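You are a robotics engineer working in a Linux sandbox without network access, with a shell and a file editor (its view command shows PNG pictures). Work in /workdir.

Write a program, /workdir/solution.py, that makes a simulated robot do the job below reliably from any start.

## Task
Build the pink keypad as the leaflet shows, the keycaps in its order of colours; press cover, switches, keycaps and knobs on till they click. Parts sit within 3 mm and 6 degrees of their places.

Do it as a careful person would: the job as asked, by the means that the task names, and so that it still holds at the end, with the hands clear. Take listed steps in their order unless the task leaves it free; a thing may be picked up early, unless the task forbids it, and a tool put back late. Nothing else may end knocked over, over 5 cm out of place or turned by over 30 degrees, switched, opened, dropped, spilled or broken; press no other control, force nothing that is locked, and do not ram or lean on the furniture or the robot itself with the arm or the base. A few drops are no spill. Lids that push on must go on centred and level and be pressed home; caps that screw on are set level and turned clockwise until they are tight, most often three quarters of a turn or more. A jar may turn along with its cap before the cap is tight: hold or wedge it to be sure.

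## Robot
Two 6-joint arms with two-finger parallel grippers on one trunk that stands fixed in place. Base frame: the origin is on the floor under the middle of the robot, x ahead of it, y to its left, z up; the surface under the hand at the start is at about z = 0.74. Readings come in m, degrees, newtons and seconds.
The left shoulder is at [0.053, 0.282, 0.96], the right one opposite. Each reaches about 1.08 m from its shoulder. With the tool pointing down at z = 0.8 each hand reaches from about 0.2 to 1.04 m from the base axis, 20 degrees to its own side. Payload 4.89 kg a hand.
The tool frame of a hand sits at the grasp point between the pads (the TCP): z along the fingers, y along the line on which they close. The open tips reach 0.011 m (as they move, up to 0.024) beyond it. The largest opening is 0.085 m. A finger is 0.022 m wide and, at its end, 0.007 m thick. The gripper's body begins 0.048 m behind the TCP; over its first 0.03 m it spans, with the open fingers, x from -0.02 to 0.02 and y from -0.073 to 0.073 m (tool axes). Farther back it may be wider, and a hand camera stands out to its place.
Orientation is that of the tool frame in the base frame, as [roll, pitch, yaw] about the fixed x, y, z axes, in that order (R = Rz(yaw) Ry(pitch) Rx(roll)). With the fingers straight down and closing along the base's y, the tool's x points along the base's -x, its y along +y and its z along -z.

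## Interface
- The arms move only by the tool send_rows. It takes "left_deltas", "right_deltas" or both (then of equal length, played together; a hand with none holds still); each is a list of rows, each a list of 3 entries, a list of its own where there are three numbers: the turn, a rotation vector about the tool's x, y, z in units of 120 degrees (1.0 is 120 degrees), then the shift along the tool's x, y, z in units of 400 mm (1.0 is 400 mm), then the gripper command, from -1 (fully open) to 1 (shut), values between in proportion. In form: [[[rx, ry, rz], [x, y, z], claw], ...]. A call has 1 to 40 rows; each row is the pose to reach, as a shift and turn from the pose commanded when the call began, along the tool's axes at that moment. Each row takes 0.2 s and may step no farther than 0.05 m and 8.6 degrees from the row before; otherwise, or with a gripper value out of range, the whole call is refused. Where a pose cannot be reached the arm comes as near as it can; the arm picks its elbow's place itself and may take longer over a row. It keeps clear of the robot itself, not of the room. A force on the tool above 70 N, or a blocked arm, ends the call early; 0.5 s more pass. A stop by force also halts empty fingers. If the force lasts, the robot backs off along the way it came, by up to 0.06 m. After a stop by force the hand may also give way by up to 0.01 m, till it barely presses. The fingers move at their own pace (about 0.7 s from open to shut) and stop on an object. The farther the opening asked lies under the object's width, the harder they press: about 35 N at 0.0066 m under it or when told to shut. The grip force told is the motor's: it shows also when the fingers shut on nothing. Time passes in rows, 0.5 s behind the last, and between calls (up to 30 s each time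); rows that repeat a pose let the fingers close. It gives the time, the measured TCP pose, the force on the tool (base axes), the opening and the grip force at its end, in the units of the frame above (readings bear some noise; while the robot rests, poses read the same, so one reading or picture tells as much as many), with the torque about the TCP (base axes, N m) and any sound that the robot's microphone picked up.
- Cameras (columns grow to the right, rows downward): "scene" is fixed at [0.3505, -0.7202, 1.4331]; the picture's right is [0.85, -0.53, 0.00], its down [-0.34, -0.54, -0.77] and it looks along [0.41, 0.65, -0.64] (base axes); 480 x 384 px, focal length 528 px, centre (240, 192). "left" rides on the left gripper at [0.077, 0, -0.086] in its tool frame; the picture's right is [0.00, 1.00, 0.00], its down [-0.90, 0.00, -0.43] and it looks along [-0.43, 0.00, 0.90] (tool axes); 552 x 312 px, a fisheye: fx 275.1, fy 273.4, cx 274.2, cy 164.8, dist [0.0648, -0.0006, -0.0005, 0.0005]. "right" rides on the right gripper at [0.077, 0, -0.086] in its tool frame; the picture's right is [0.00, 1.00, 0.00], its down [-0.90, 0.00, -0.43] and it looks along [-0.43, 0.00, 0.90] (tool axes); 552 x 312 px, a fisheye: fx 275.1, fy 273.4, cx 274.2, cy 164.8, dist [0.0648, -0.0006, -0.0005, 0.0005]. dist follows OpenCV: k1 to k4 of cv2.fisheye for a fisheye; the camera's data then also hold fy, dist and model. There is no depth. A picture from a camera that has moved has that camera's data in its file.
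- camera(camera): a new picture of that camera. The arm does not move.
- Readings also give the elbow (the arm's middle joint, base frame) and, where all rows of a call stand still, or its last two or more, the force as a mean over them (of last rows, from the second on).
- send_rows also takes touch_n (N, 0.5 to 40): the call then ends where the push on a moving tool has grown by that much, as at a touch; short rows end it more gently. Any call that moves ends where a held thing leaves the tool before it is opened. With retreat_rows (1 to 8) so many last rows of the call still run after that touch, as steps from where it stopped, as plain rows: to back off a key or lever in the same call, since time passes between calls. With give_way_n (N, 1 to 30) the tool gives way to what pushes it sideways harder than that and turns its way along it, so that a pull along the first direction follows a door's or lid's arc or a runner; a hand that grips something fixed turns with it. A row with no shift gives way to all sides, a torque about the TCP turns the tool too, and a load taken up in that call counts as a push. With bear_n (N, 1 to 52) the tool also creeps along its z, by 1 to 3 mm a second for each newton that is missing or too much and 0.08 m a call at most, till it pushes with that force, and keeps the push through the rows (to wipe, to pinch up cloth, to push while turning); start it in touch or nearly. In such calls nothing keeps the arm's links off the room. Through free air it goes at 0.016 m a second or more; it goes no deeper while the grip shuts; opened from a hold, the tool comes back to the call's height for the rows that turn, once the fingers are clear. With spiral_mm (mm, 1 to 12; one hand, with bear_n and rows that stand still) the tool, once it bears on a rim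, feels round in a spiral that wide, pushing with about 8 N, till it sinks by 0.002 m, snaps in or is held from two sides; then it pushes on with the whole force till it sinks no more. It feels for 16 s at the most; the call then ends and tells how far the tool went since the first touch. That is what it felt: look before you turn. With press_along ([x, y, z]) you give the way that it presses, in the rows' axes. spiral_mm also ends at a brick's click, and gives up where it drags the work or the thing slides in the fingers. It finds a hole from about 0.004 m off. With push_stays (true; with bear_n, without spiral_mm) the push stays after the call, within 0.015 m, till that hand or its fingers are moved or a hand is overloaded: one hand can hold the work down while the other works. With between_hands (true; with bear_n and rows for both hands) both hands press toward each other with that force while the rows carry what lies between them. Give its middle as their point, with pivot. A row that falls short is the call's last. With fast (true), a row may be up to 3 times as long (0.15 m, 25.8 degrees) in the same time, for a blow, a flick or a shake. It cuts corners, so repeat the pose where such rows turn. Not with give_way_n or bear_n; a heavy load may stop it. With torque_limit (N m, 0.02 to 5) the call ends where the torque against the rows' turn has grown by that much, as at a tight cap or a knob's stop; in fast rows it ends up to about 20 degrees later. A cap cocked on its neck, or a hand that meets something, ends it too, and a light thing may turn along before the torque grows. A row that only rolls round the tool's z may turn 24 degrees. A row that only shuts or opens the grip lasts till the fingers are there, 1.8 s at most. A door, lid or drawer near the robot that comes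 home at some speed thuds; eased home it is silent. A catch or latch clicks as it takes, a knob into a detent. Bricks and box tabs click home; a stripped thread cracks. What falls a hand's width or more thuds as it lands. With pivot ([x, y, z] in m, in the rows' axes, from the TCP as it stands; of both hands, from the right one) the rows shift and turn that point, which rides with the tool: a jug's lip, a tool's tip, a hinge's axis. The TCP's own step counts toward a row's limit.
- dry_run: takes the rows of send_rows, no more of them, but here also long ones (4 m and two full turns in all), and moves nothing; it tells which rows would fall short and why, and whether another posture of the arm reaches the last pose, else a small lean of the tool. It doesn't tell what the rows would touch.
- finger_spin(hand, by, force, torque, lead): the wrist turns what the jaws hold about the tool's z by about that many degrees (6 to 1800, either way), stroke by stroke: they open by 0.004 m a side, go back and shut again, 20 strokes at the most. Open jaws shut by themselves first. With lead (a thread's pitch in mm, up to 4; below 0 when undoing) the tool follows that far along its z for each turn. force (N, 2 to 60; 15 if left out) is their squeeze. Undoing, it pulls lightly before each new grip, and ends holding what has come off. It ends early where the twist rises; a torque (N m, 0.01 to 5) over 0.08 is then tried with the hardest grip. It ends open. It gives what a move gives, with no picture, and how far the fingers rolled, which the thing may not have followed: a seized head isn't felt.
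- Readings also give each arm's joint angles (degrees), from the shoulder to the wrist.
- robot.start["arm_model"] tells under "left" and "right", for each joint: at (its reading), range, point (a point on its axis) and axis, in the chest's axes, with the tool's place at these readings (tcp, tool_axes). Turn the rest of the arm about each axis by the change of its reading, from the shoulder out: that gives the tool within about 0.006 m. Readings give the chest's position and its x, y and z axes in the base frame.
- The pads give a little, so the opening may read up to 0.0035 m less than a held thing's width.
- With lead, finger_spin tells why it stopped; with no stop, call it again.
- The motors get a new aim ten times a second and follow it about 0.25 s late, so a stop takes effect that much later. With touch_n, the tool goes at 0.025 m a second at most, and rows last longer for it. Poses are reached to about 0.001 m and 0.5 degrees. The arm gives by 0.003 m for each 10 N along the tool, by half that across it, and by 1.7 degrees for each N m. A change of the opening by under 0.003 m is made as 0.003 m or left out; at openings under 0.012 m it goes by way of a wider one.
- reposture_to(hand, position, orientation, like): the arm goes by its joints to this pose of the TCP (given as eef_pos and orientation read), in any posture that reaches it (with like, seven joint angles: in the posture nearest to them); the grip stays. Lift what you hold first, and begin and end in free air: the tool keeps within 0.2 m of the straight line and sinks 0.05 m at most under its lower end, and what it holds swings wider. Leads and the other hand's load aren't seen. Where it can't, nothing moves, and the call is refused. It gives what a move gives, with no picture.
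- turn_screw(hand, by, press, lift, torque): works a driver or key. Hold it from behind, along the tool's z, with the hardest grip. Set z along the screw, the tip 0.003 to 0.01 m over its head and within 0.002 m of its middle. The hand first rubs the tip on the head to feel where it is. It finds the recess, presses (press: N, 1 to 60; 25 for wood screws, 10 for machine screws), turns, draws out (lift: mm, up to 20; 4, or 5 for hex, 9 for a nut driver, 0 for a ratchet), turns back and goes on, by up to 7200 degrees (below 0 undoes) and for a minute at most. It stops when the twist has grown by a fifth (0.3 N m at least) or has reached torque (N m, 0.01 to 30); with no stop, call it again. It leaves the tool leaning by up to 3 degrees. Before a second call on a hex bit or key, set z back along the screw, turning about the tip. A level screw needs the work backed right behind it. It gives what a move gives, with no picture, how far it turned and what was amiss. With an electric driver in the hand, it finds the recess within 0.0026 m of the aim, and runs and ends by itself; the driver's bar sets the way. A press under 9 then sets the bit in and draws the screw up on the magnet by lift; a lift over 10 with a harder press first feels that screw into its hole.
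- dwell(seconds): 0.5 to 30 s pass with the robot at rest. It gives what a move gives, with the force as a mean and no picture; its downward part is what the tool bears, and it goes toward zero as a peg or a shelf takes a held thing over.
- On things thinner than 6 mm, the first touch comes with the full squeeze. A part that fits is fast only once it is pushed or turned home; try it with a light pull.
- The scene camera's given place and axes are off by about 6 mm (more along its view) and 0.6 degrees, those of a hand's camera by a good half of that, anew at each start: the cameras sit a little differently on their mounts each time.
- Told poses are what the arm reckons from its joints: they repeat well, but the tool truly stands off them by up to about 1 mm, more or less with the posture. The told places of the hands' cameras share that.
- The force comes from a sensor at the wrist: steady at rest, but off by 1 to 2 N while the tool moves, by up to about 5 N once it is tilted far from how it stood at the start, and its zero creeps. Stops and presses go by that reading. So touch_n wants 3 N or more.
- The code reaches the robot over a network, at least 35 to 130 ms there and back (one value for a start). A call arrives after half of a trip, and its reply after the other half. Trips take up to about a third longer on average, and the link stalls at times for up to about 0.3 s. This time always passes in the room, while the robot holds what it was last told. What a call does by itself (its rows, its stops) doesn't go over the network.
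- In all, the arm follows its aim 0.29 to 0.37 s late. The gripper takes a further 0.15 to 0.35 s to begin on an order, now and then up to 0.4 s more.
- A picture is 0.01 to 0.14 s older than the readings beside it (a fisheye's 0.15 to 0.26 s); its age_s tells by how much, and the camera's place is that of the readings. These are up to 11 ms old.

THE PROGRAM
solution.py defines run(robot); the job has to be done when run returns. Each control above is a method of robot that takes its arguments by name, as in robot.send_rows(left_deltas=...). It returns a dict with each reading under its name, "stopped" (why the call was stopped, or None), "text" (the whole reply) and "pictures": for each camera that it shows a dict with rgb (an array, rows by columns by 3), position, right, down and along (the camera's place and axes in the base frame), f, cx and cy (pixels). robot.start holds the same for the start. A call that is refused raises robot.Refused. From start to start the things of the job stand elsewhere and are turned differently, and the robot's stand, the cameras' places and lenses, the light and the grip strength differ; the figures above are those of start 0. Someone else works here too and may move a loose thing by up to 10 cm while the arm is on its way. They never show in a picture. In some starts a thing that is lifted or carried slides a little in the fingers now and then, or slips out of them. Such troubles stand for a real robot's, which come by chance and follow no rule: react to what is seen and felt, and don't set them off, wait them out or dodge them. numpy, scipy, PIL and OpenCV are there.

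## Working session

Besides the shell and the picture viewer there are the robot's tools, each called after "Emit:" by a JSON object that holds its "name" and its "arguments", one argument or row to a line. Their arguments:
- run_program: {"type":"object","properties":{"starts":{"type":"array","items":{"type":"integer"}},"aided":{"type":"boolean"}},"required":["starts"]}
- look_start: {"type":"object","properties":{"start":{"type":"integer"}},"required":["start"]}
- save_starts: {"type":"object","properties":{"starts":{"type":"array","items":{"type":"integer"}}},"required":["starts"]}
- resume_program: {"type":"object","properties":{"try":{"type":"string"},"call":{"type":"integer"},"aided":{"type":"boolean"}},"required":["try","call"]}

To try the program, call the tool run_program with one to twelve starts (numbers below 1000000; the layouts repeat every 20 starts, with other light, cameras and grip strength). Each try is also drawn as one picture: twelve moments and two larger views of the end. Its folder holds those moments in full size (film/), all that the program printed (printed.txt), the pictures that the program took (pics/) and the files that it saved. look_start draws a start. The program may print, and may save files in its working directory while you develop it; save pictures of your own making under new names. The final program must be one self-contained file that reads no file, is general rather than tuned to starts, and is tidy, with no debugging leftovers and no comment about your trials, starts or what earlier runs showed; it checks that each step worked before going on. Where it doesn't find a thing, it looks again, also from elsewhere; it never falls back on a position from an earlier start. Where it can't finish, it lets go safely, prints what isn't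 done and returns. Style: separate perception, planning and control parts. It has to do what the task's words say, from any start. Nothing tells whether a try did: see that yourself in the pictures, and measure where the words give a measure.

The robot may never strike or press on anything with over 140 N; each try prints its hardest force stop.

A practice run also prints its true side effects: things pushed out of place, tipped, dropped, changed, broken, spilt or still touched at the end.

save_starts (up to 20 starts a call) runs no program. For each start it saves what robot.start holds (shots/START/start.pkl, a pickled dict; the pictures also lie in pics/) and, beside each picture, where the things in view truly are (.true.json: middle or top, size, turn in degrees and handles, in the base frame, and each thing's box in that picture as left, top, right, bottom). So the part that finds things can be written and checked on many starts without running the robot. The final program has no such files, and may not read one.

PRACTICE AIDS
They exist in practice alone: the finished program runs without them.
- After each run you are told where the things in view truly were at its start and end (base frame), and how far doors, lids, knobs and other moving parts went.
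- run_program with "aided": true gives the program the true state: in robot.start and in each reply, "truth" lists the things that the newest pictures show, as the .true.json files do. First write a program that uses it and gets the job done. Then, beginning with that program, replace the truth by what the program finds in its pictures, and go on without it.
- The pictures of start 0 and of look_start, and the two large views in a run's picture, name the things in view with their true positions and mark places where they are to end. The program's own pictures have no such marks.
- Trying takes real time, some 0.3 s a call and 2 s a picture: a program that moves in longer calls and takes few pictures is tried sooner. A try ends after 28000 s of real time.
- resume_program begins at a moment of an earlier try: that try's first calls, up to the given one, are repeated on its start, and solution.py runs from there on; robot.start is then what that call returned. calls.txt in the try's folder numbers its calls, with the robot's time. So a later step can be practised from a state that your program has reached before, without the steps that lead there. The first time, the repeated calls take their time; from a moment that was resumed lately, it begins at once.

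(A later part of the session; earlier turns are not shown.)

```bash
cd /workdir && wc -l src/*.py && cat src/80_job.py
```

```text
   20 src/00_head.py
   70 src/10_geometry.py
  150 src/20_models.py
  109 src/30_view.py
  105 src/40_fit.py
  179 src/50_find.py
  142 src/52_fallen.py
   99 src/55_leaflet.py
  309 src/60_plan.py
  119 src/70_arm.py
  489 src/80_job.py
 1791 total


# ---------------------------------------------------------------------------------------------
# The job: looking
# ---------------------------------------------------------------------------------------------

TABLE_HEIGHT = 740.0
TRIES = 8
LEEWAY = 1.3                    # how much higher than planned a part that is in may seem to be
FAINT, CLEAR = 0.3, 0.45        # qualities from which a fallen part counts as maybe and as surely found


class Scout:
    """Takes the camera round and keeps what is known about the table: the places where parts seem to lie,
    those emptied since the last survey, the grips on a fallen part that failed, and the steps that are done."""

    def __init__(self, robot):
        self.arm = Arm(robot, 'right')
        self.table, self.terrain, self.keypad = TABLE_HEIGHT, None, None
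        self.views, self.past, self.surveys = [], None, 0
        self.places, self.just_emptied, self.failed = {}, [], []
        self.done = []

    def travel(self, goal, rest=3):
        arm = self.arm
        arm.follow(route(arm.aim, goal, self.terrain, arm.load) if self.terrain else line(arm.aim, goal), rest)

    def rise(self, rest=0):
        self.arm.move(lifted(self.arm.aim, self.table, self.arm.load), rest)

    def look_from(self, tool):
        self.travel(tool)
        return self.arm.look()

    def look_over(self, keypad):
        return [self.look_from(tool) for tool in overhead(keypad, self.terrain, self.arm.load)]

    def survey(self):
        """Picture the whole table, each time from somewhat other places."""
        aside = (0, 35, -35)[self.surveys % 3]
        if self.arm.load is None:
            self.arm.set_opening(85)
        views = []
        for x, y, lean in SURVEY:
            views.append(self.look_from(hand_at(x - abs(aside), y + aside, self.table + 245, lean=lean)))
        self.views, self.places, self.just_emptied, self.surveys = views, {}, [], self.surveys + 1
        self.terrain = Terrain(views, self.table)

    def calibrate(self):
        for _ in range(3):
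            for _, where in candidates(self.views, COVER, self.table)[:1]:
                views = [self.look_from(tool) for tool in stations(place(where) + (0, 0, 10), CALIBRATION, self.terrain)]
                if calibrate(views, COVER, where) is not None:
                    self.past, self.terrain = Past(self.views), Terrain(self.views, self.table)
                    return
            self.survey()
        raise Stuck('the camera could not be checked against the cover')

    def find_keypad(self):
        """Find the case, with whatever is built into it, and tell its ends apart by the black tab."""
        part = keypad_after(self.done)
        for _ in range(3):
            fits = [fit_lying(self.views, part, where, 8) for _, where in candidates(self.views, part, self.table)[:3]]
            if fits:
                guess = max(fits, key=lambda fit: fit.quality).pose
                views = self.look_over(guess)
                fit = fit_edges(views, part.edges, guess, (4, 4, 2, 0, 0, 2), (9, 9, 3, 0.1, 0.1, 9))
                contrast = mark_contrast([views[0], views[-1]], fit.pose, TAB)
                if fit.quality > 0.4 and abs(contrast) > 0.2:
                    self.keypad = flat(*place(fit.pose), yaw_of(fit.pose) + 180 * (contrast > 0))
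                    self.table = self.terrain.table = fit.pose[2, 3]
                    return
            self.survey()
        raise Stuck('the case was not found')

    def read_leaflet(self):
        views = []
        self.arm.set_opening(85)
        for aside in (-90, -30, -150, 30, -60, -120, 0, 90):
            y = self.keypad[1, 3] + aside
            tool = hand_at(self.terrain.foot(y, 100) - 70, y, self.table + 115, lean=38)
            views.append(self.look_from(tool))
            order = read_order(views)
            if order:
                return order
        raise Stuck('the leaflet could not be read')

    def measure_keypad(self, views, edges=None):
        """Bring the keypad's pose up to date. False if it isn't about where it was."""
        edges = keypad_after(self.done).edges if edges is None else edges
        fit = fit_edges(views, edges, self.keypad, (4, 4, 0, 0, 0, 2), (9, 9, 0.3, 0.05, 0.05, 9))
        if fit.quality < 0.4 or len(fit.points) < 20:
            return False
        self.keypad = flat(*place(fit.pose), yaw_of(fit.pose))
        return True

    def places_of(self, part, weakest=0.72):
        """The list of places where the part is thought to lie upright, likeliest first."""
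        if part not in self.places:
            self.places[part] = [
                where for score, where in candidates(self.views, part, self.table)
                if (score > 0.25 if part.long else score > weakest and not on_keypad(self.keypad, where))
                and all(apart(where, other) > 12 for other in self.just_emptied)]
        return self.places[part]

    def locate(self, part, where):
        """The pose of a part that the survey shows near where. A long one that doesn't
        plainly lie flat is looked at from nearer by."""
        if not part.long:
            fit = fit_lying(self.views, part, where, 6)
            return fit.pose if fit.quality > 0.3 else where
        fit = fit_resting(self.views, part, where, thorough=False)
        if fit.quality < 0.75 or tilt_of(fit.pose) > 3 or perched(part, fit.pose, self.table):
            poses = [tool for tool in overhead(where, self.terrain, self.arm.load) if strain(tool, self.terrain) == 0]
            views = [self.look_from(tool) for tool in poses]
            fit = fit_resting(views if len(views) > 2 else views + self.views, part, where, thorough=True)
        return fit.pose

    def examine(self, part, spots, loose=False):
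        """Look from all round for a fallen part at these spots. Returns its fit and the views."""
        self.arm.set_opening(85)
        poses = stations(spots.mean(0) + (0, 0, 7), ALL_ROUND, self.terrain)[:4]
        if len(poses) < 2:
            return Fit(np.eye(4)), []
        views = [self.look_from(tool) for tool in sorted(poses, key=heading)]
        built_in = [apply(self.keypad @ step.seat, step.part.middle) for step in self.done[3:]]
        return fit_fallen(views, part, spots, loose, built_in), views

    def examine_table(self, part, where):
        steps = np.arange(-part.size[0] - 9, part.size[0] + 10, 3)
        spots = box_corners(where[0, 3] + steps, where[1, 3] + steps, (self.table, self.table + 11))
        fit, views = self.examine(part, spots)
        mistaken = on_keypad(self.keypad, fit.pose @ shift(*part.middle)) or self.past.explains(part, fit.pose)
        return Fit(fit.pose) if mistaken else fit, views

    def examine_keypad(self, part):
        results = []
        for middle in (-70, 0, 70):
            spots = box_corners(np.arange(middle - 36, middle + 37, 3), np.arange(-24, 25, 3), (0,))
            spots[:, 2] = relief(self.done, spots)
            results.append(self.examine(part, apply(self.keypad, spots), loose=True))
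        return results

    def search(self, part, dropped):
        """Seek a small part that isn't where it was: on the table and, if it was dropped
        and doesn't clearly show there, on the keypad. Returns its fit and the views."""
        def merit(fit):
            failures = sum(apart(fit.pose, tool) < 25 for tool in self.failed)
            return fit.quality - 0.1 * failures - 0.1 * on_keypad(self.keypad, fit.pose)

        self.survey()
        places = strays(self.views, self.past, part, self.terrain, keypad_block(self.keypad, self.done))
        results = [(Fit(np.eye(4)), [])] + [self.examine_table(part, where) for where in places[:3]]
        if dropped and max(merit(fit) for fit, _ in results) < CLEAR:
            results += self.examine_keypad(part)
        return max(results, key=lambda result: merit(result[0]))


# ---------------------------------------------------------------------------------------------
# The job: handling loose parts
# ---------------------------------------------------------------------------------------------

class Handler(Scout):
    """Picks parts up and lays them down. handled is the step whose part was touched and not yet left
    in order, held that part's pose in the tool's frame, and cover the loose cover's last known pose."""

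    def __init__(self, robot):
        super().__init__(robot)
        self.handled, self.held, self.cover = None, None, None

    def likely_places(self, step):
        """Yields where the step's part may lie, and searches anew when these places run out."""
        for again in range(4):
            if again == 1:
                self.survey()
            elif again:
                self.recover(step, dropped=again > 2)
            places = self.places_of(step.part, 0.5 if again > 1 else 0.72)
            while places:
                yield places.pop(0)

    def fetch(self, step):
        for _ in range(3):
            for where in self.likely_places(step):
                found = self.approach(step, where)
                if found:
                    break
            else:
                raise Stuck(f'no {step.part.name} was found')
            where, tool, makeshift = found
            self.grasp(step, where, tool, 2.0 if makeshift else 1.0)
            if not makeshift:
                return
            self.put_aside()
        raise Mishap('it could not be gripped squarely')

    def approach(self, step, where):
        """Measure the part from above and bring the open fingers over it.
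        Returns its pose, the grip and how makeshift that is; None if it isn't there."""
        part, arm = step.part, self.arm
        where = self.locate(part, where)
        if part is COVER and self.cover is not None:
            where = where @ turn(z=180 * (abs(wrap(yaw_of(where) - yaw_of(self.cover))) > 90))
        tool, _ = best_grip(step, where, self.views, self.terrain, self.keypad, arm.aim)
        arm.set_opening(step.width + 11)
        for _ in range(5):
            if max(strain(tool, self.terrain), strain(lookout(tool, self.terrain), self.terrain)) > BEARABLE:
                return None
            view = self.look_from(lookout(tool, self.terrain))
            where = close_estimate(view, part, where, self.table)
            if where is None:
                return None
            planned, (tool, makeshift) = tool, best_grip(step, where, [view], self.terrain, self.keypad, tool)
            if apart(planned, tool) > 6 or norm(rotation_vector(inv(planned) @ tool)) > 20:
                continue
            self.travel(lifted(tool, self.table), rest=0)
            arm.move(shift(z=24) @ tool)
            check = refit([arm.look()], part, where)
            if check.quality > 0.3 and apart(check.pose, where) < 2:
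                return where, tool, makeshift
        return None

    def close_on(self, step, where, tool, width, leeway, short=2):
        """From just above, go down to the grip, or at most so far short of it, and shut the fingers."""
        arm = self.arm
        self.handled, arm.parted = step, None
        self.past.emptied.append((step.part, where))
        if arm.touch(tool, 5, stride=4) and norm(place(arm.tool) - place(tool)) > short:
            raise Mishap('the fingers met something')
        arm.shut()
        if abs(arm.opening - width) > leeway:
            arm.release(width + 11)
            raise Mishap('the fingers did not close on it')
        self.just_emptied.append(where)
        for places in self.places.values():
            places[:] = [other for other in places if apart(other, where) > 12]

    def hold(self, held):
        self.held, self.arm.load = held, apply(held, self.handled.part.corners)

    def grasp(self, step, where, tool, leeway):
        self.close_on(step, where, tool, step.width, leeway)
        self.hold(in_fingers(step, inv(self.arm.tool) @ where))
        self.rise()

    def check_hold(self, view):
        """The pads don't centre the cover along its length, so it is measured in the fingers."""
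        if self.handled.part is COVER:
            fit = fit_held(view, COVER, self.held)
            if fit.quality > 0.5:
                self.hold(fit.pose)

    def set_down(self):
        """Lay the held part on a free spot, as nearly upright as can be. Returns its pose there."""
        arm, part = self.arm, self.handled.part
        spot, seen = place(arm.aim), None
        for _ in range(4):
            spot = free_spot(part, self.terrain, spot)
            tool = laying(part, self.held, arm.opening, spot, self.terrain, arm.aim)
            if seen is not None and norm(spot - seen) < 20:
                break
            self.terrain.note(self.look_from(lookout(tool, self.terrain, arm.load)))
            seen = spot
        self.travel(shift(z=15) @ tool, rest=0)
        arm.touch(shift(z=-6) @ tool)
        arm.release(arm.opening + 11)
        self.rise()
        return flat(*spot, yaw_of(tool @ self.held))

    def put_aside(self):
        """Lay down a part that is held upright, to be taken anew from there."""
        where = self.set_down()
        self.places_of(self.handled.part).insert(0, where)
        self.handled = None

    def recover(self, step, dropped, where=None):
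        """Find a part again and, if it is a small one, stand it upright on the table. where is a hint."""
        part = step.part
        if part.long:
            self.survey()
            return
        for _ in range(6):
            fit, views = (None, []) if where is None else self.examine_table(part, where)
            if not views or fit.quality < FAINT:
                fit, views = self.search(part, dropped)
            if fit.quality < FAINT:
                return
            if tilt_of(fit.pose) < 20 and self.terrain.holds(fit.pose) and not perched(part, fit.pose, self.table):
                self.places_of(part).insert(0, flat(*place(fit.pose), yaw_of(fit.pose)))
                return
            self.pick_fallen(step, fit.pose, views)
            where = self.set_down()
        raise Mishap('it would not stand upright')

    def pick_fallen(self, step, where, views):
        """Take a part that lies anyhow, by the best grip that is unlike those that have just failed."""
        grips = rescue_grips(step.part, where, views, self.terrain, self.keypad, self.done)
        tool, width = next((grip for grip in grips if not any(alike(grip[0], other) for other in self.failed)), grips[0])
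        self.failed.append(tool)
        if strain(tool, self.terrain) > BEARABLE:
            raise Mishap('it seems to lie out of reach')
        self.arm.set_opening(width + 13)
        self.travel(shift(z=24) @ tool)
        self.close_on(step, where, tool, width, leeway=7, short=6)
        self.failed.clear()
        held = inv(self.arm.tool) @ where
        self.hold(shift(y=-apply(held, step.part.middle)[1]) @ held)
        self.rise()

    def tidy_up(self):
        """After a mishap, rise clear of everything and leave the part that was handled ready to be taken anew."""
        self.rise()
        if self.handled:
            step, dropped = self.handled, self.arm.load is None
            where = None if dropped else self.set_down()
            if step.part is COVER and self.arm.parted is not None:
                self.cover = self.arm.parted @ self.held
            self.recover(step, dropped, where)
            self.handled = None


# ---------------------------------------------------------------------------------------------
# The job: building
# ---------------------------------------------------------------------------------------------

class Builder(Handler):
    def __init__(self, robot):
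        super().__init__(robot)
        self.other_arm, self.steps = Arm(robot, 'left'), []

    def build(self):
        self.other_arm.move(hand_at(400, 500, 1050), rest=0)
        self.survey()
        self.calibrate()
        self.find_keypad()
        self.steps = steps_for(self.read_leaflet())
        for step in self.steps:
            self.carry_out(step)

    def carry_out(self, step):
        for attempt in range(TRIES):
            try:
                if attempt:
                    self.tidy_up()
                if step.part is COVER and self.cover is None:
                    self.tell_ends(step, next(later for later in self.steps if later.part is KEYCAPS['yellow']))
                self.fetch(step)
                self.install(step)
                self.done.append(step)
                self.handled = None
                return
            except Mishap as mishap:
                print(f'{(self.handled or step).part.name}: {mishap}')
        raise Stuck(f'the {step.part.name} would not go in')

    def tell_ends(self, cover, keycap):
        """Find out which way round the cover lies. Its ends look alike, but a keycap catches only
        over its own hole; so one is tried there from both ends, gently and far short of its click."""
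        trial = replace(keycap, seat=inv(cover.seat) @ keycap.seat)
        self.fetch(keycap)
        for where in self.likely_places(cover):
            where = self.locate(COVER, where)
            fitting = [way for way in (where, where @ turn(z=180)) if self.catches(trial, way)]
            if len(fitting) == 1:
                self.cover = fitting[0]
                self.places_of(COVER).insert(0, self.cover)
                self.put_aside()
                return
        raise Mishap("it did not tell the cover's ends apart")

    def catches(self, trial, cover):
        arm = self.arm
        seat = best_seating(trial, cover, self.held, self.terrain)
        above = lifted(cover @ seat @ inv(self.held), self.table, arm.load)
        fit = refit([self.look_from(lookout(above, self.terrain, arm.load))], COVER, cover)
        if fit.quality < 0.5:
            return False
        goal = flat(*place(fit.pose)[:2], self.table, yaw_of(fit.pose)) @ seat @ inv(self.held)
        self.travel(shift(z=20) @ goal, rest=0)
        arm.settle(shift(z=4) @ goal)
        caught = arm.touch(shift(z=-3) @ goal, 3, stride=0.5) and arm.height_over(goal) < CLICK_TRAVEL + LEEWAY
        self.rise()
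        return caught

    def line_up(self, step):
        """Measure the keypad and bring the held part just over its seat, which is returned."""
        arm = self.arm
        for _ in range(3):
            seat = best_seating(step, self.keypad, self.held, self.terrain)
            above = lifted(self.keypad @ seat @ inv(self.held), self.table, arm.load)
            poses = ([ahead(above, 0, left) for left in (62, -62)] if step.part is COVER
                     else [lookout(above, self.terrain, arm.load)])
            views = [self.look_from(tool) for tool in poses]
            if self.measure_keypad(views):
                self.check_hold(views[-1])
                hover = shift(z=step.entry + 7)
                self.travel(lifted(self.keypad @ seat @ inv(self.held), self.table, arm.load), rest=0)
                arm.move(hover @ self.keypad @ seat @ inv(self.held))
                view = arm.look()
                self.check_hold(view)
                if self.measure_keypad(views + [view]):
                    arm.settle(hover @ self.keypad @ seat @ inv(self.held))
                    if abs(arm.opening - step.width) > 2.5:
                        raise Mishap('it has slid in the fingers')
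                    return seat
            self.survey()
            self.find_keypad()
        raise Mishap('the keypad would not stay in place')

    def install(self, step):
        arm = self.arm
        seat = self.line_up(step)
        goal = self.keypad @ seat @ inv(self.held)
        highest = CLICK_TRAVEL + LEEWAY if step.force else 2.1
        arm.clicked = False
        arm.touch(shift(z=-4) @ goal)
        if not arm.clicked and arm.height_over(goal) > highest and step.part is not BOARD:
            arm.feel()
        if not arm.clicked and arm.height_over(goal) > highest:
            raise Mishap('it did not go in')
        where = arm.tool @ self.held
        if step.force:
            arm.push(step.force)
        arm.release(step.width + 7)
        self.rise()
        if not step.force:
            self.check_laid(step, seat)
        elif not arm.clicked and not self.press(step, where):
            self.take_back(step, where)
            raise Mishap('it did not click')

    def press(self, step, where):
        """Press on the part's top with shut fingers. True if it clicks."""
        arm = self.arm
        top = apply(where, (0, 0, step.part.size[2] + fingertip(0)))
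        tool = hand_at(*top, heading(arm.aim))
        arm.shut()
        self.travel(shift(z=5) @ tool, rest=0)
        if arm.touch(shift(z=-6) @ tool):
            arm.push(1.5 * step.force)
        self.rise()
        return arm.clicked

    def check_laid(self, step, seat):
        views = self.look_over(self.keypad)
        self.measure_keypad(views, CASE_SHELL)
        fit, error = fit_laid(views, step.part, self.keypad @ seat)
        if fit.quality < 0.4:
            raise Mishap('it is not in the case')
        if error > 3:
            self.take_back(step, fit.pose)
            raise Mishap('it was not lying in its seat')

    def take_back(self, step, where):
        tool = where @ inv(self.held)
        self.arm.set_opening(step.width + 7)
        self.travel(shift(z=24) @ tool)
        self.grasp(step, where, tool, 1.0)

    def inspect(self):
        """Look the finished keypad over; returns the steps whose parts don't show in their places."""
        self.arm.set_opening(85)
        views = self.look_over(self.keypad)
        self.measure_keypad(views)
        return [step for step in self.steps
                if step.part.period == 0 and not shows(views, step.part, self.keypad @ step.seat)]

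    def finish(self):
        """Lay down whatever is still in the fingers, and take the hand well clear."""
        for _ in range(TRIES):
            with suppress(Mishap):
                self.rise()
                if self.arm.load is not None:
                    self.set_down()
                self.travel(hand_at(500, -250, self.table + 245))
                return


def run(robot):
    builder = Builder(robot)
    try:
        builder.build()
        for step in builder.inspect():
            print(f'The {step.part.name} does not show in its place.')
    except (Stuck, Mishap) as trouble:
        left = [step.part.name for step in builder.steps[len(builder.done):]] if builder.steps else ['everything']
        print(f'Stopped because {trouble}. Not done: {", ".join(left) or "the last look"}.')
    finally:
        builder.finish()
```

```bash
cd /workdir && cat src/70_arm.py src/60_plan.py
```

```text
# ---------------------------------------------------------------------------------------------
# Control
# ---------------------------------------------------------------------------------------------

GIVE = 0.5                      # mm by which the arm yields for each newton


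class Mishap(Exception):
    """Something went wrong that another try may mend."""


class Stuck(Exception):
    """The job can't go on."""


class Arm:
    """One arm with its gripper and camera. aim follows the pose that the robot was last told, load holds
    the corners of what the fingers grip, and parted is the tool's pose when that last left them."""

    def __init__(self, robot, side):
        self.robot, self.side, self.reply = robot, side, robot.start
        self.aim, self.claw, self.mount = self.tool, -1.0, Mount()
        self.load, self.parted, self.clicked = None, None, False

    @property
    def tool(self):
        rotation = Rotation.from_euler('xyz', self.reply[self.side + '_orientation'], degrees=True)
        return pose(1000 * np.array(self.reply[self.side + '_eef_pos']), rotation.as_matrix())

    @property
    def opening(self):
        return 1000 * self.reply[self.side + '_grip_width']

    def height_over(self, goal):
        return self.tool[2, 3] - goal[2, 3]

    def listen(self, reply):
        self.clicked |= any(text.startswith('heard') and 'snap' in text for text in reply['text'].splitlines())
        return reply

    def look(self):
        picture = self.listen(self.robot.camera(camera=self.side))['pictures'][self.side]
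        return View(picture, self.tool, self.opening, self.mount, self.load)

    def send(self, poses, **options):
        steps = [inv(self.aim) @ tool for tool in poses]
        rows = [[(rotation_vector(step) / 120).tolist(), (place(step) / 400).tolist(), self.claw] for step in steps]
        try:
            self.reply = self.listen(self.robot.send_rows(**{self.side + '_deltas': rows}, **options))
        except self.robot.Refused as refusal:
            raise Mishap(f'a move was refused: {refusal}') from refusal
        self.aim = self.tool if self.reply['stopped'] else poses[-1]
        if self.load is not None and self.opening < 2.5:
            self.load, self.parted = None, self.tool
            raise Mishap('it slipped out of the fingers')

    def follow(self, poses, rest=3):
        """Move through free air, and rest for so many rows at the end."""
        poses = list(poses) + [poses[-1]] * rest
        while poses:
            steps = [inv(self.aim) @ tool for tool in poses[:40]]
            within = [norm(place(step)) < 395 and norm(rotation_vector(step)) < 118 for step in steps]
            count = (within + [False]).index(False)
            self.send(poses[:count])
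            poses = poses[count:]
            if self.reply['stopped']:
                raise Mishap('the arm was stopped: ' + self.reply['stopped'])
        error = inv(self.aim) @ self.tool
        if norm(place(error)) > 12:
            self.aim = self.tool
            raise Mishap('the arm fell short')
        if rest:
            share = 1.0 if norm(place(error)) > 1.5 else 0.5
            self.aim = self.aim @ twist(share * np.r_[place(error), rotation_vector(error)])

    def move(self, goal, rest=3):
        self.follow(line(self.aim, goal), rest)

    def settle(self, goal):
        """Come down to the goal, again if the arm stops beside it; very short moves are not followed well."""
        for _ in range(4):
            self.follow(line(self.aim, shift(z=6) @ goal) + [shift(z=6) @ goal, goal], 2)
            if apart(self.tool, goal) < 0.3 and abs(wrap(heading(self.tool) - heading(goal))) < 0.15:
                return

    def touch(self, goal, force=4.0, stride=1.5):
        """Move straight towards the goal till the push has grown by force. True if it did."""
        start, way = self.aim, place(goal) - place(self.aim)
        self.send(line(start, goal, max(stride, norm(way) / 39)), touch_n=force)
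        if self.reply['stopped']:
            self.aim = shift(*way * ((place(self.tool) - place(start)) @ way) / (way @ way)) @ start
        return bool(self.reply['stopped'])

    def feel(self):
        """Circle on a rim till the load sinks in, then ease off."""
        self.send([self.aim] * 3, bear_n=8, spiral_mm=2.5)
        self.aim = shift(*-GIVE * np.array(self.reply[self.side + '_ft_force'])) @ self.tool
        self.send([self.tool] * 2)

    def push(self, force):
        """From a light touch, push down with this force and ease off again."""
        start = self.aim
        if not self.touch(shift(z=-4 - GIVE * force) @ start, force):
            self.move(shift(z=self.height_over(start)) @ start, rest=0)

    def set_opening(self, opening):
        self.claw = float(np.clip(1 - 2 * opening / 85, -1, 1))

    def shut(self):
        self.set_opening(0)
        self.send([self.aim] * 3)

    def release(self, opening):
        if self.load is not None:
            self.load, self.parted = None, self.tool
        self.set_opening(opening)
        self.send([self.aim] * 2)


# ---------------------------------------------------------------------------------------------
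# Planning: the steps of the leaflet
# ---------------------------------------------------------------------------------------------

@dataclass(frozen=True, eq=False)
class Step:
    part: Part
    seat: np.ndarray            # its pose in the case's frame
    width: float                # across the grip
    tips: float                 # height of the fingertips over its foot
    entry: float                # how far over its seat it can catch on a rim
    force: float = 0.0          # the push that clicks it home; 0 if it is only laid in
    shows: np.ndarray = None    # its edges that help to measure the keypad afterwards


CLICK_TRAVEL = 1.3


def steps_for(colours):
    return ([Step(BATTERY, shift(z=4.2), 18, 4.5, 5.0),
             Step(BOARD, shift(z=16.2), 12, 1.8, 4.0, shows=BOARD_EDGES),
             Step(COVER, shift(z=11.8), 52, 2.5, 3.0, 26, COVER_RIM)]
            + [Step(SWITCH, shift(x, 0, 18), 14.4, 5.6, 5.0, 13, SEATED_SWITCH) for x in KEY_PLACES]
            + [Step(KEYCAPS[colour], shift(x, 0, 30), 18, 2.5, 3.5, 15, KEYCAP_EDGES)
               for colour, x in zip(colours, KEY_PLACES)]
            + [Step(KNOB, shift(x, 0, 27), 20, 4.5, 9.5, 20, KNOB_EDGES) for x in KNOB_PLACES])


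def keypad_after(done):
    """The keypad as a part, as it looks once these steps are done."""
    if len(done) < 2:
        return CASE
    edges = [CASE_SHELL, moved(done[:3][-1].shows, done[:3][-1].seat)]
    if len(done) > 2:
        tops = {x: moved(KEY_HOLE if x in KEY_PLACES else KNOB_HOLE, done[2].seat @ shift(x))
                for x in KEY_PLACES + KNOB_PLACES}
        tops.update({round(step.seat[0, 3]): moved(step.shows, step.seat) for step in done[3:]})
        edges = [edges[1], *tops.values()]
    return replace(CASE, edges=np.vstack(edges), signs=FILLED_CASE_SIGNS, face=20)


def relief(done, points):
    """The keypad's height under these points of its frame, once these steps are done."""
    x, y = points[..., 0], abs(points[..., 1])
    rim = (abs(x) < 105) & (y < 27)
    inside = (abs(x) < 98) & (y < 20.5)
    heights = np.where(inside, (7.0, 14.7, 17.7, 22.8)[min(3, len(done))], rim * (22.8 if len(done) > 2 else 13.7))
    posts = [(at, 3, 36.2) for at in KNOB_PLACES if len(done) > 1]
    posts += [(step.seat[0, 3], step.part.size[0], step.seat[2, 3] + step.part.size[2]) for step in done[3:]]
    for at, half, top in posts:
        heights = np.maximum(heights, top * ((abs(x - at) < half + 1) & (y < half + 1)))
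    return heights


def keypad_block(keypad, done):
    """The corners of the keypad as it stands once these steps are done."""
    return apply(keypad, box_corners((-106, 106), (-28, 28), (0, 14 if len(done) < 2 else 28)))


def on_keypad(keypad, where):
    x, y, _ = place(inv(keypad) @ where)
    return abs(x) < 106 and abs(y) < 28


# ---------------------------------------------------------------------------------------------
# Planning: poses and ways of the right hand
# ---------------------------------------------------------------------------------------------

DOWN = turn(y=180)
SHOULDER = np.array([60, -420, 960])
WRIST = (0, 0, -242)
REACH = 912
TRUNK = 170                     # the hand stays ahead of this x
ACROSS = 59                     # and the arm's heading below this, for the trunk's sake
CLEARANCE = 52
BEARABLE = 10                   # the most strain at which a grip is still tried
STEEPEST = (-58, 34)            # how far the hand can lean at the table, camera up and camera down

HAND = np.vstack([box_corners((-11, 11), (-28, 28), (24,)), box_corners((-20, 20), (-68, 0, 68), (-48,)),
                  box_corners((50, 105), (-35, 35), (-65, -110)), box_corners((-55, 0, 55), (-55, 0, 55), (-160,))])

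SURVEY = ((500, -360, -10), (660, -360, -10), (780, -360, 0), (760, -120, 0), (640, -120, -10),
          (480, -120, -10), (480, 120, -10), (640, 120, -10), (720, 100, 5))
CALIBRATION = ((80, 0, 190), (80, -25, 210), (0, 22, 210), (0, 0, 210), (0, 0, 160), (0, -25, 190),
               (-80, -25, 210), (-80, 0, 190))
ALL_ROUND = ((0, -25, 190), (0, 10, 200), (110, 10, 200), (-110, 10, 200), (55, 10, 200), (-55, 10, 200),
             (110, -25, 190), (-110, -25, 190))


def hand_at(x, y, z, yaw=0.0, lean=0.0):
    """The fingers point down, or by lean degrees ahead; at yaw 0 the camera is on the robot's side."""
    return flat(x, y, z, yaw) @ turn(y=-lean) @ DOWN


def heading(tool):
    return yaw_of(tool @ DOWN)


def ahead(tool, forward, left=0.0):
    """The pose shifted on the level, away from its camera's side and across."""
    return shift(*apply(turn(z=heading(tool)), (forward, left, 0))) @ tool


def watching(point, yaw, lean, distance):
    """The pose whose camera has the point in the middle of its picture."""
    tool = hand_at(0, 0, 0, yaw, lean)
    return shift(*(point - apply(tool @ CAMERA_DRAWN, (0, 0, distance)))) @ tool


def stations(point, sights, terrain):
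    """The poses for these sights of the point that there is room for."""
    poses = [lifted(watching(point, *sight), terrain.table) for sight in sights]
    return [tool for tool in poses if strain(tool, terrain) == 0]


def wrist_turn(tool):
    """The heading of the arm, and the tool's against it."""
    x, y, _ = apply(tool, WRIST) - SHOULDER
    pan = np.degrees(np.arctan2(y, x) - np.arcsin(min(1, 133 / np.hypot(x, y))))
    return pan, wrap(heading(tool) - pan)


def strain(tool, terrain, load=None):
    """0 for a pose that the arm reaches and that keeps clear of the leaflets, else how far it is from that."""
    points = apply(tool, HAND if load is None else np.vstack([HAND, load]))
    pan, twisted = wrist_turn(tool)
    excesses = (norm(apply(tool, WRIST) - SHOULDER) - REACH, 5 * (pan - ACROSS), abs(twisted) - 165,
                TRUNK - points[:, 0].min(), terrain.intrusion(points))
    return sum(max(0, excess) for excess in excesses)


def lifted(tool, table, load=None):
    """The pose raised till the hand and its load pass over all that lies on the table."""
    points = HAND if load is None else np.vstack([HAND, load])
    return shift(z=max(0, table + CLEARANCE - apply(tool, points)[:, 2].min())) @ tool


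def line(start, goal, stride=45.0):
    """Poses from start to goal, turning the way round that the wrist allows."""
    yaws = [sum(wrist_turn(tool)) for tool in (start, goal)]
    first, last = (turn(z=-yaw) @ pose(rotation=tool[:3, :3]) for yaw, tool in zip(yaws, (start, goal)))
    swing, way = rotation_vector(inv(first) @ last), place(goal) - place(start)
    count = int(max(norm(way) / stride, (abs(yaws[1] - yaws[0]) + norm(swing)) / 8)) + 1
    return [shift(*place(start) + way * share) @ turn(z=np.interp(share, (0, 1), yaws)) @ first @ turn(*swing * share)
            for share in np.arange(1, count + 1) / count]


def route(start, goal, terrain, load=None):
    """Poses that lead up from start, round the leaflets and down to goal."""
    ends = [lifted(tool, terrain.table, load) for tool in (start, goal)]
    routes = []
    for back in range(0, 400, 50):
        limit = max(start[0, 3], goal[0, 3]) - back
        corners = [start, ends[0], *(shift(x=min(0, limit - end[0, 3])) @ end for end in ends), ends[1], goal]
        poses = [tool for a, b in zip(corners, corners[1:]) if not np.allclose(a, b, atol=1e-3) for tool in line(a, b)]
        halves = [tool for a, b in zip([start] + poses, poses) for tool in line(a, b, 15)]
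        routes.append((round(max((strain(tool, terrain, load) for tool in halves), default=0)), back, poses))
        if routes[-1][0] == 0:
            break
    return min(routes)[2] or [goal]


def lookout(tool, terrain, load=None):
    """Where to look from at what lies under this pose: as nearly from straight above as there is room for."""
    high = lifted(tool, terrain.table, load)
    high = shift(z=max(0, terrain.table + 150 - (high @ CAMERA_DRAWN)[2, 3])) @ high
    return min((ahead(high, forward) for forward in (45, 30, 15, 0, -15)),
               key=lambda option: round(strain(option, terrain, load)))


def overhead(keypad, terrain, load=None):
    """Poses from which the keypad shows from above: from one end, twice from the side, from the other end."""
    first, last = (lifted(keypad @ turn(z=yaw) @ hand_at(20, -15, 110), terrain.table, load) for yaw in (0, 180))
    side = flat(*place(keypad), wrap(yaw_of(keypad) + 90, 180))
    return [first, *(lookout(side @ hand_at(0, y, 90), terrain, load) for y in (-55, 55)), last]


def grips(step, where):
    """The ways to take a part: the tool's pose, and how makeshift that is. After a leaning or
    off-centre grip the part has to be set down and taken anew."""
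    part, reach = step.part, fingertip(step.width)
    if part is BOARD:
        return [(where @ hand_at(x, 0, step.tips + reach, yaw), 0) for x in KNOB_PLACES for yaw in (-90, 90)]
    if part is COVER:
        return [(where @ hand_at(x, 0, step.tips + reach, yaw), 0.4 * abs(x))
                for x in (0, 30, -30, 55, -55) for yaw in (0, 180)]
    options = []
    for yaw in np.arange(0, 360, part.period or 15):
        options.append((where @ hand_at(0, 0, step.tips + reach, yaw), 0))
        for lean in (12, -12, 24, -24, 34, -34):
            tips = flat(0, 0, 2 + 11 * np.sin(np.radians(abs(lean))), yaw) @ hand_at(0.2 * lean, 0, 0, lean=lean)
            options.append((where @ tips @ shift(z=-reach), 8 + 0.3 * abs(lean)))
    return options


def finger_room(width):
    """Points in the tool's frame that have to be free for the open fingers."""
    aside = np.outer((-1, 1), width / 2 + np.arange(3, 17, 2)).ravel()
    return box_corners(np.arange(-12, 13, 3), aside, (fingertip(width) - 3,))


def best_grip(step, where, views, terrain, keypad, near):
    """The grip with room for the fingers and the least strain, here and for a long part also at its seat;
    of equals, the one turned most like near."""
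    fingers = finger_room(step.width)
    camera = box_corners((70, 85, 100), (-25, 0, 25), (-70,))

    def cost(option):
        tool, makeshift = option
        look = lookout(tool, terrain)
        crowded = 0.0 if step.part is BOARD else taken(views, apply(tool, fingers)).mean()
        if apply(tool, camera)[:, 2].min() < terrain.table + 55:
            crowded += 0.2 * taken(views, apply(tool, camera)).mean()
        poses = [tool, look] + [keypad @ step.seat @ inv(where) @ tool] * step.part.long
        return (150 * crowded + 3 * max(strain(each, terrain) for each in poses) - 0.05 * apart(look, tool)
                + makeshift + 0.01 * abs(wrap(heading(tool) - heading(near)))
                - 0.2 * tool[2, 3] * (step.part is BOARD))

    return min(grips(step, where), key=cost)


def in_fingers(step, seen):
    """The part's pose in the tool's frame once the pads have centred it and turned it square."""
    lean = np.degrees(np.arctan2(seen[0, 2], -seen[2, 2]))
    if step.part.long:
        square = DOWN @ turn(z=90 * round(yaw_of(DOWN @ seen) / 90))
        return shift(seen[0, 3], KNOB_PLACES[1] * round(seen[1, 3] / KNOB_PLACES[1]), seen[2, 3]) @ square
    return shift(seen[0, 3], 0, seen[2, 3]) @ turn(y=-lean) @ DOWN


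def best_seating(step, keypad, held, terrain):
    """The part's pose in the case's frame; of two like ones, that which shows the camera more of the keypad."""
    load = apply(held, step.part.corners)

    def cost(seat):
        tool = keypad @ seat @ inv(held)
        look = lookout(tool, terrain, load)
        return (3 * max(strain(tool, terrain, load), strain(look, terrain, load)) - 0.2 * apart(look, tool)
                + 0.05 * apart(tool @ CAMERA_DRAWN, keypad))

    return min((step.seat @ turn(z=yaw) for yaw in ((0,) if step.part.long else (0, 180))), key=cost)


def righting(held):
    """The lean that brings the held part nearest to upright, and the tilt that is then left."""
    tilts = {lean: tilt_of(hand_at(0, 0, 0, lean=lean) @ held) for lean in range(STEEPEST[0], STEEPEST[1] + 1, 2)}
    return min(tilts.items(), key=lambda item: item[1] + 0.1 * abs(item[0]))


def perched(part, where, table):
    """Whether the part lies on something other than the table."""
    return apply(where, part.body)[:, 2].min() > table + 4


def rescue_grips(part, where, views, terrain, keypad, done):
    """The grips on a fallen part, each the tool's pose and the part's width in it. The first ones have
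    room for the fingers, take the part deep and squarely, and let the hand right it most."""
    body, middle, high = apply(where, part.body), apply(where, part.middle), perched(part, where, terrain.table)

    def width_at(yaw):
        return np.ptp(apply(turn(z=-yaw), body)[:, 1])

    def judge(yaw, lean, aside):
        width = width_at(yaw)
        tool = hand_at(*middle, yaw, lean) @ shift(x=aside, z=4 - fingertip(width))
        fingers = np.vstack([apply(tool @ shift(z=back), finger_room(width)) for back in (3, -7, -17)])
        floor = np.maximum(terrain.table + relief(done, apply(inv(keypad), fingers)), body[:, 2].min())
        raised = max(0, (floor + 1 - fingers[:, 2]).max())
        tool = shift(z=raised) @ tool
        crowded = 0 if high else taken(views, apply(tool, finger_room(width))).mean()
        askew = width - width_at(yaw - wrap(yaw - narrowest, 90))
        last_lean, tilt_left = righting(inv(tool) @ where)
        return (150 * crowded + 3 * strain(tool, terrain) + 15 * max(0, raised - 5) + 4 * askew + 0.3 * tilt_left
                + 0.1 * abs(lean) + 0.3 * abs(aside + last_lean / 12)), tool, width

    narrowest = min(range(0, 180, 2), key=width_at)
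    yaws = narrowest + np.arange(0, 360, 90 if part is BATTERY else 15)
    options = itertools.product(yaws, (0,) if high else (0, 20, -20, -34), (-5, 0, 5))
    return [option[1:] for option in sorted((judge(*option) for option in options), key=lambda option: option[0])]


def free_spot(part, terrain, near):
    """A place with room for the part, close to near but well within reach and away from the leaflets."""
    x, y, _ = np.moveaxis(terrain.points, -1, 0)
    shortfall = ((max(80, part.size[0] + 40) - terrain.room).clip(0) + (x + 170 - terrain.foot(y, 100)).clip(0)
                 + (abs(np.hypot(x - SHOULDER[0], y - SHOULDER[1]) - 600) - 170).clip(0) + (400 - x).clip(0)
                 + (y - 80).clip(0))
    cost = 20 * shortfall + np.hypot(x - near[0], y - near[1])
    return terrain.points[np.unravel_index(cost.argmin(), cost.shape)]


def laying(part, held, width, spot, terrain, near):
    """The tool's pose that leaves the held part on the spot, as nearly upright as the hand can lean.
    A steep lean goes across the arm, which keeps the wrist high."""
    lean, load = righting(held)[0], apply(held, part.body)
    points = np.vstack([load, box_corners((-11, 11), (0,), (fingertip(width),))])
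    footprint = apply(held, box_corners(np.linspace(-1, 1, 11), (-1, 0, 1), (0,)) * part.size)

    def lowered(tool):
        return shift(*spot - (*apply(tool @ held, part.middle)[:2], apply(tool, points)[:, 2].min())) @ tool

    def cost(tool):
        return (3 * strain(tool, terrain, load) + (25 - terrain.room_at(apply(tool, footprint))).clip(0).max()
                + 0.01 * abs(wrap(heading(tool) - heading(near))))

    yaws = wrist_turn(hand_at(*spot))[0] + np.array([-90, 90]) if lean < -35 else heading(near) + np.arange(0, 360, 30)
    return min((lowered(hand_at(0, 0, 0, yaw, lean)) for yaw in yaws), key=cost)
```

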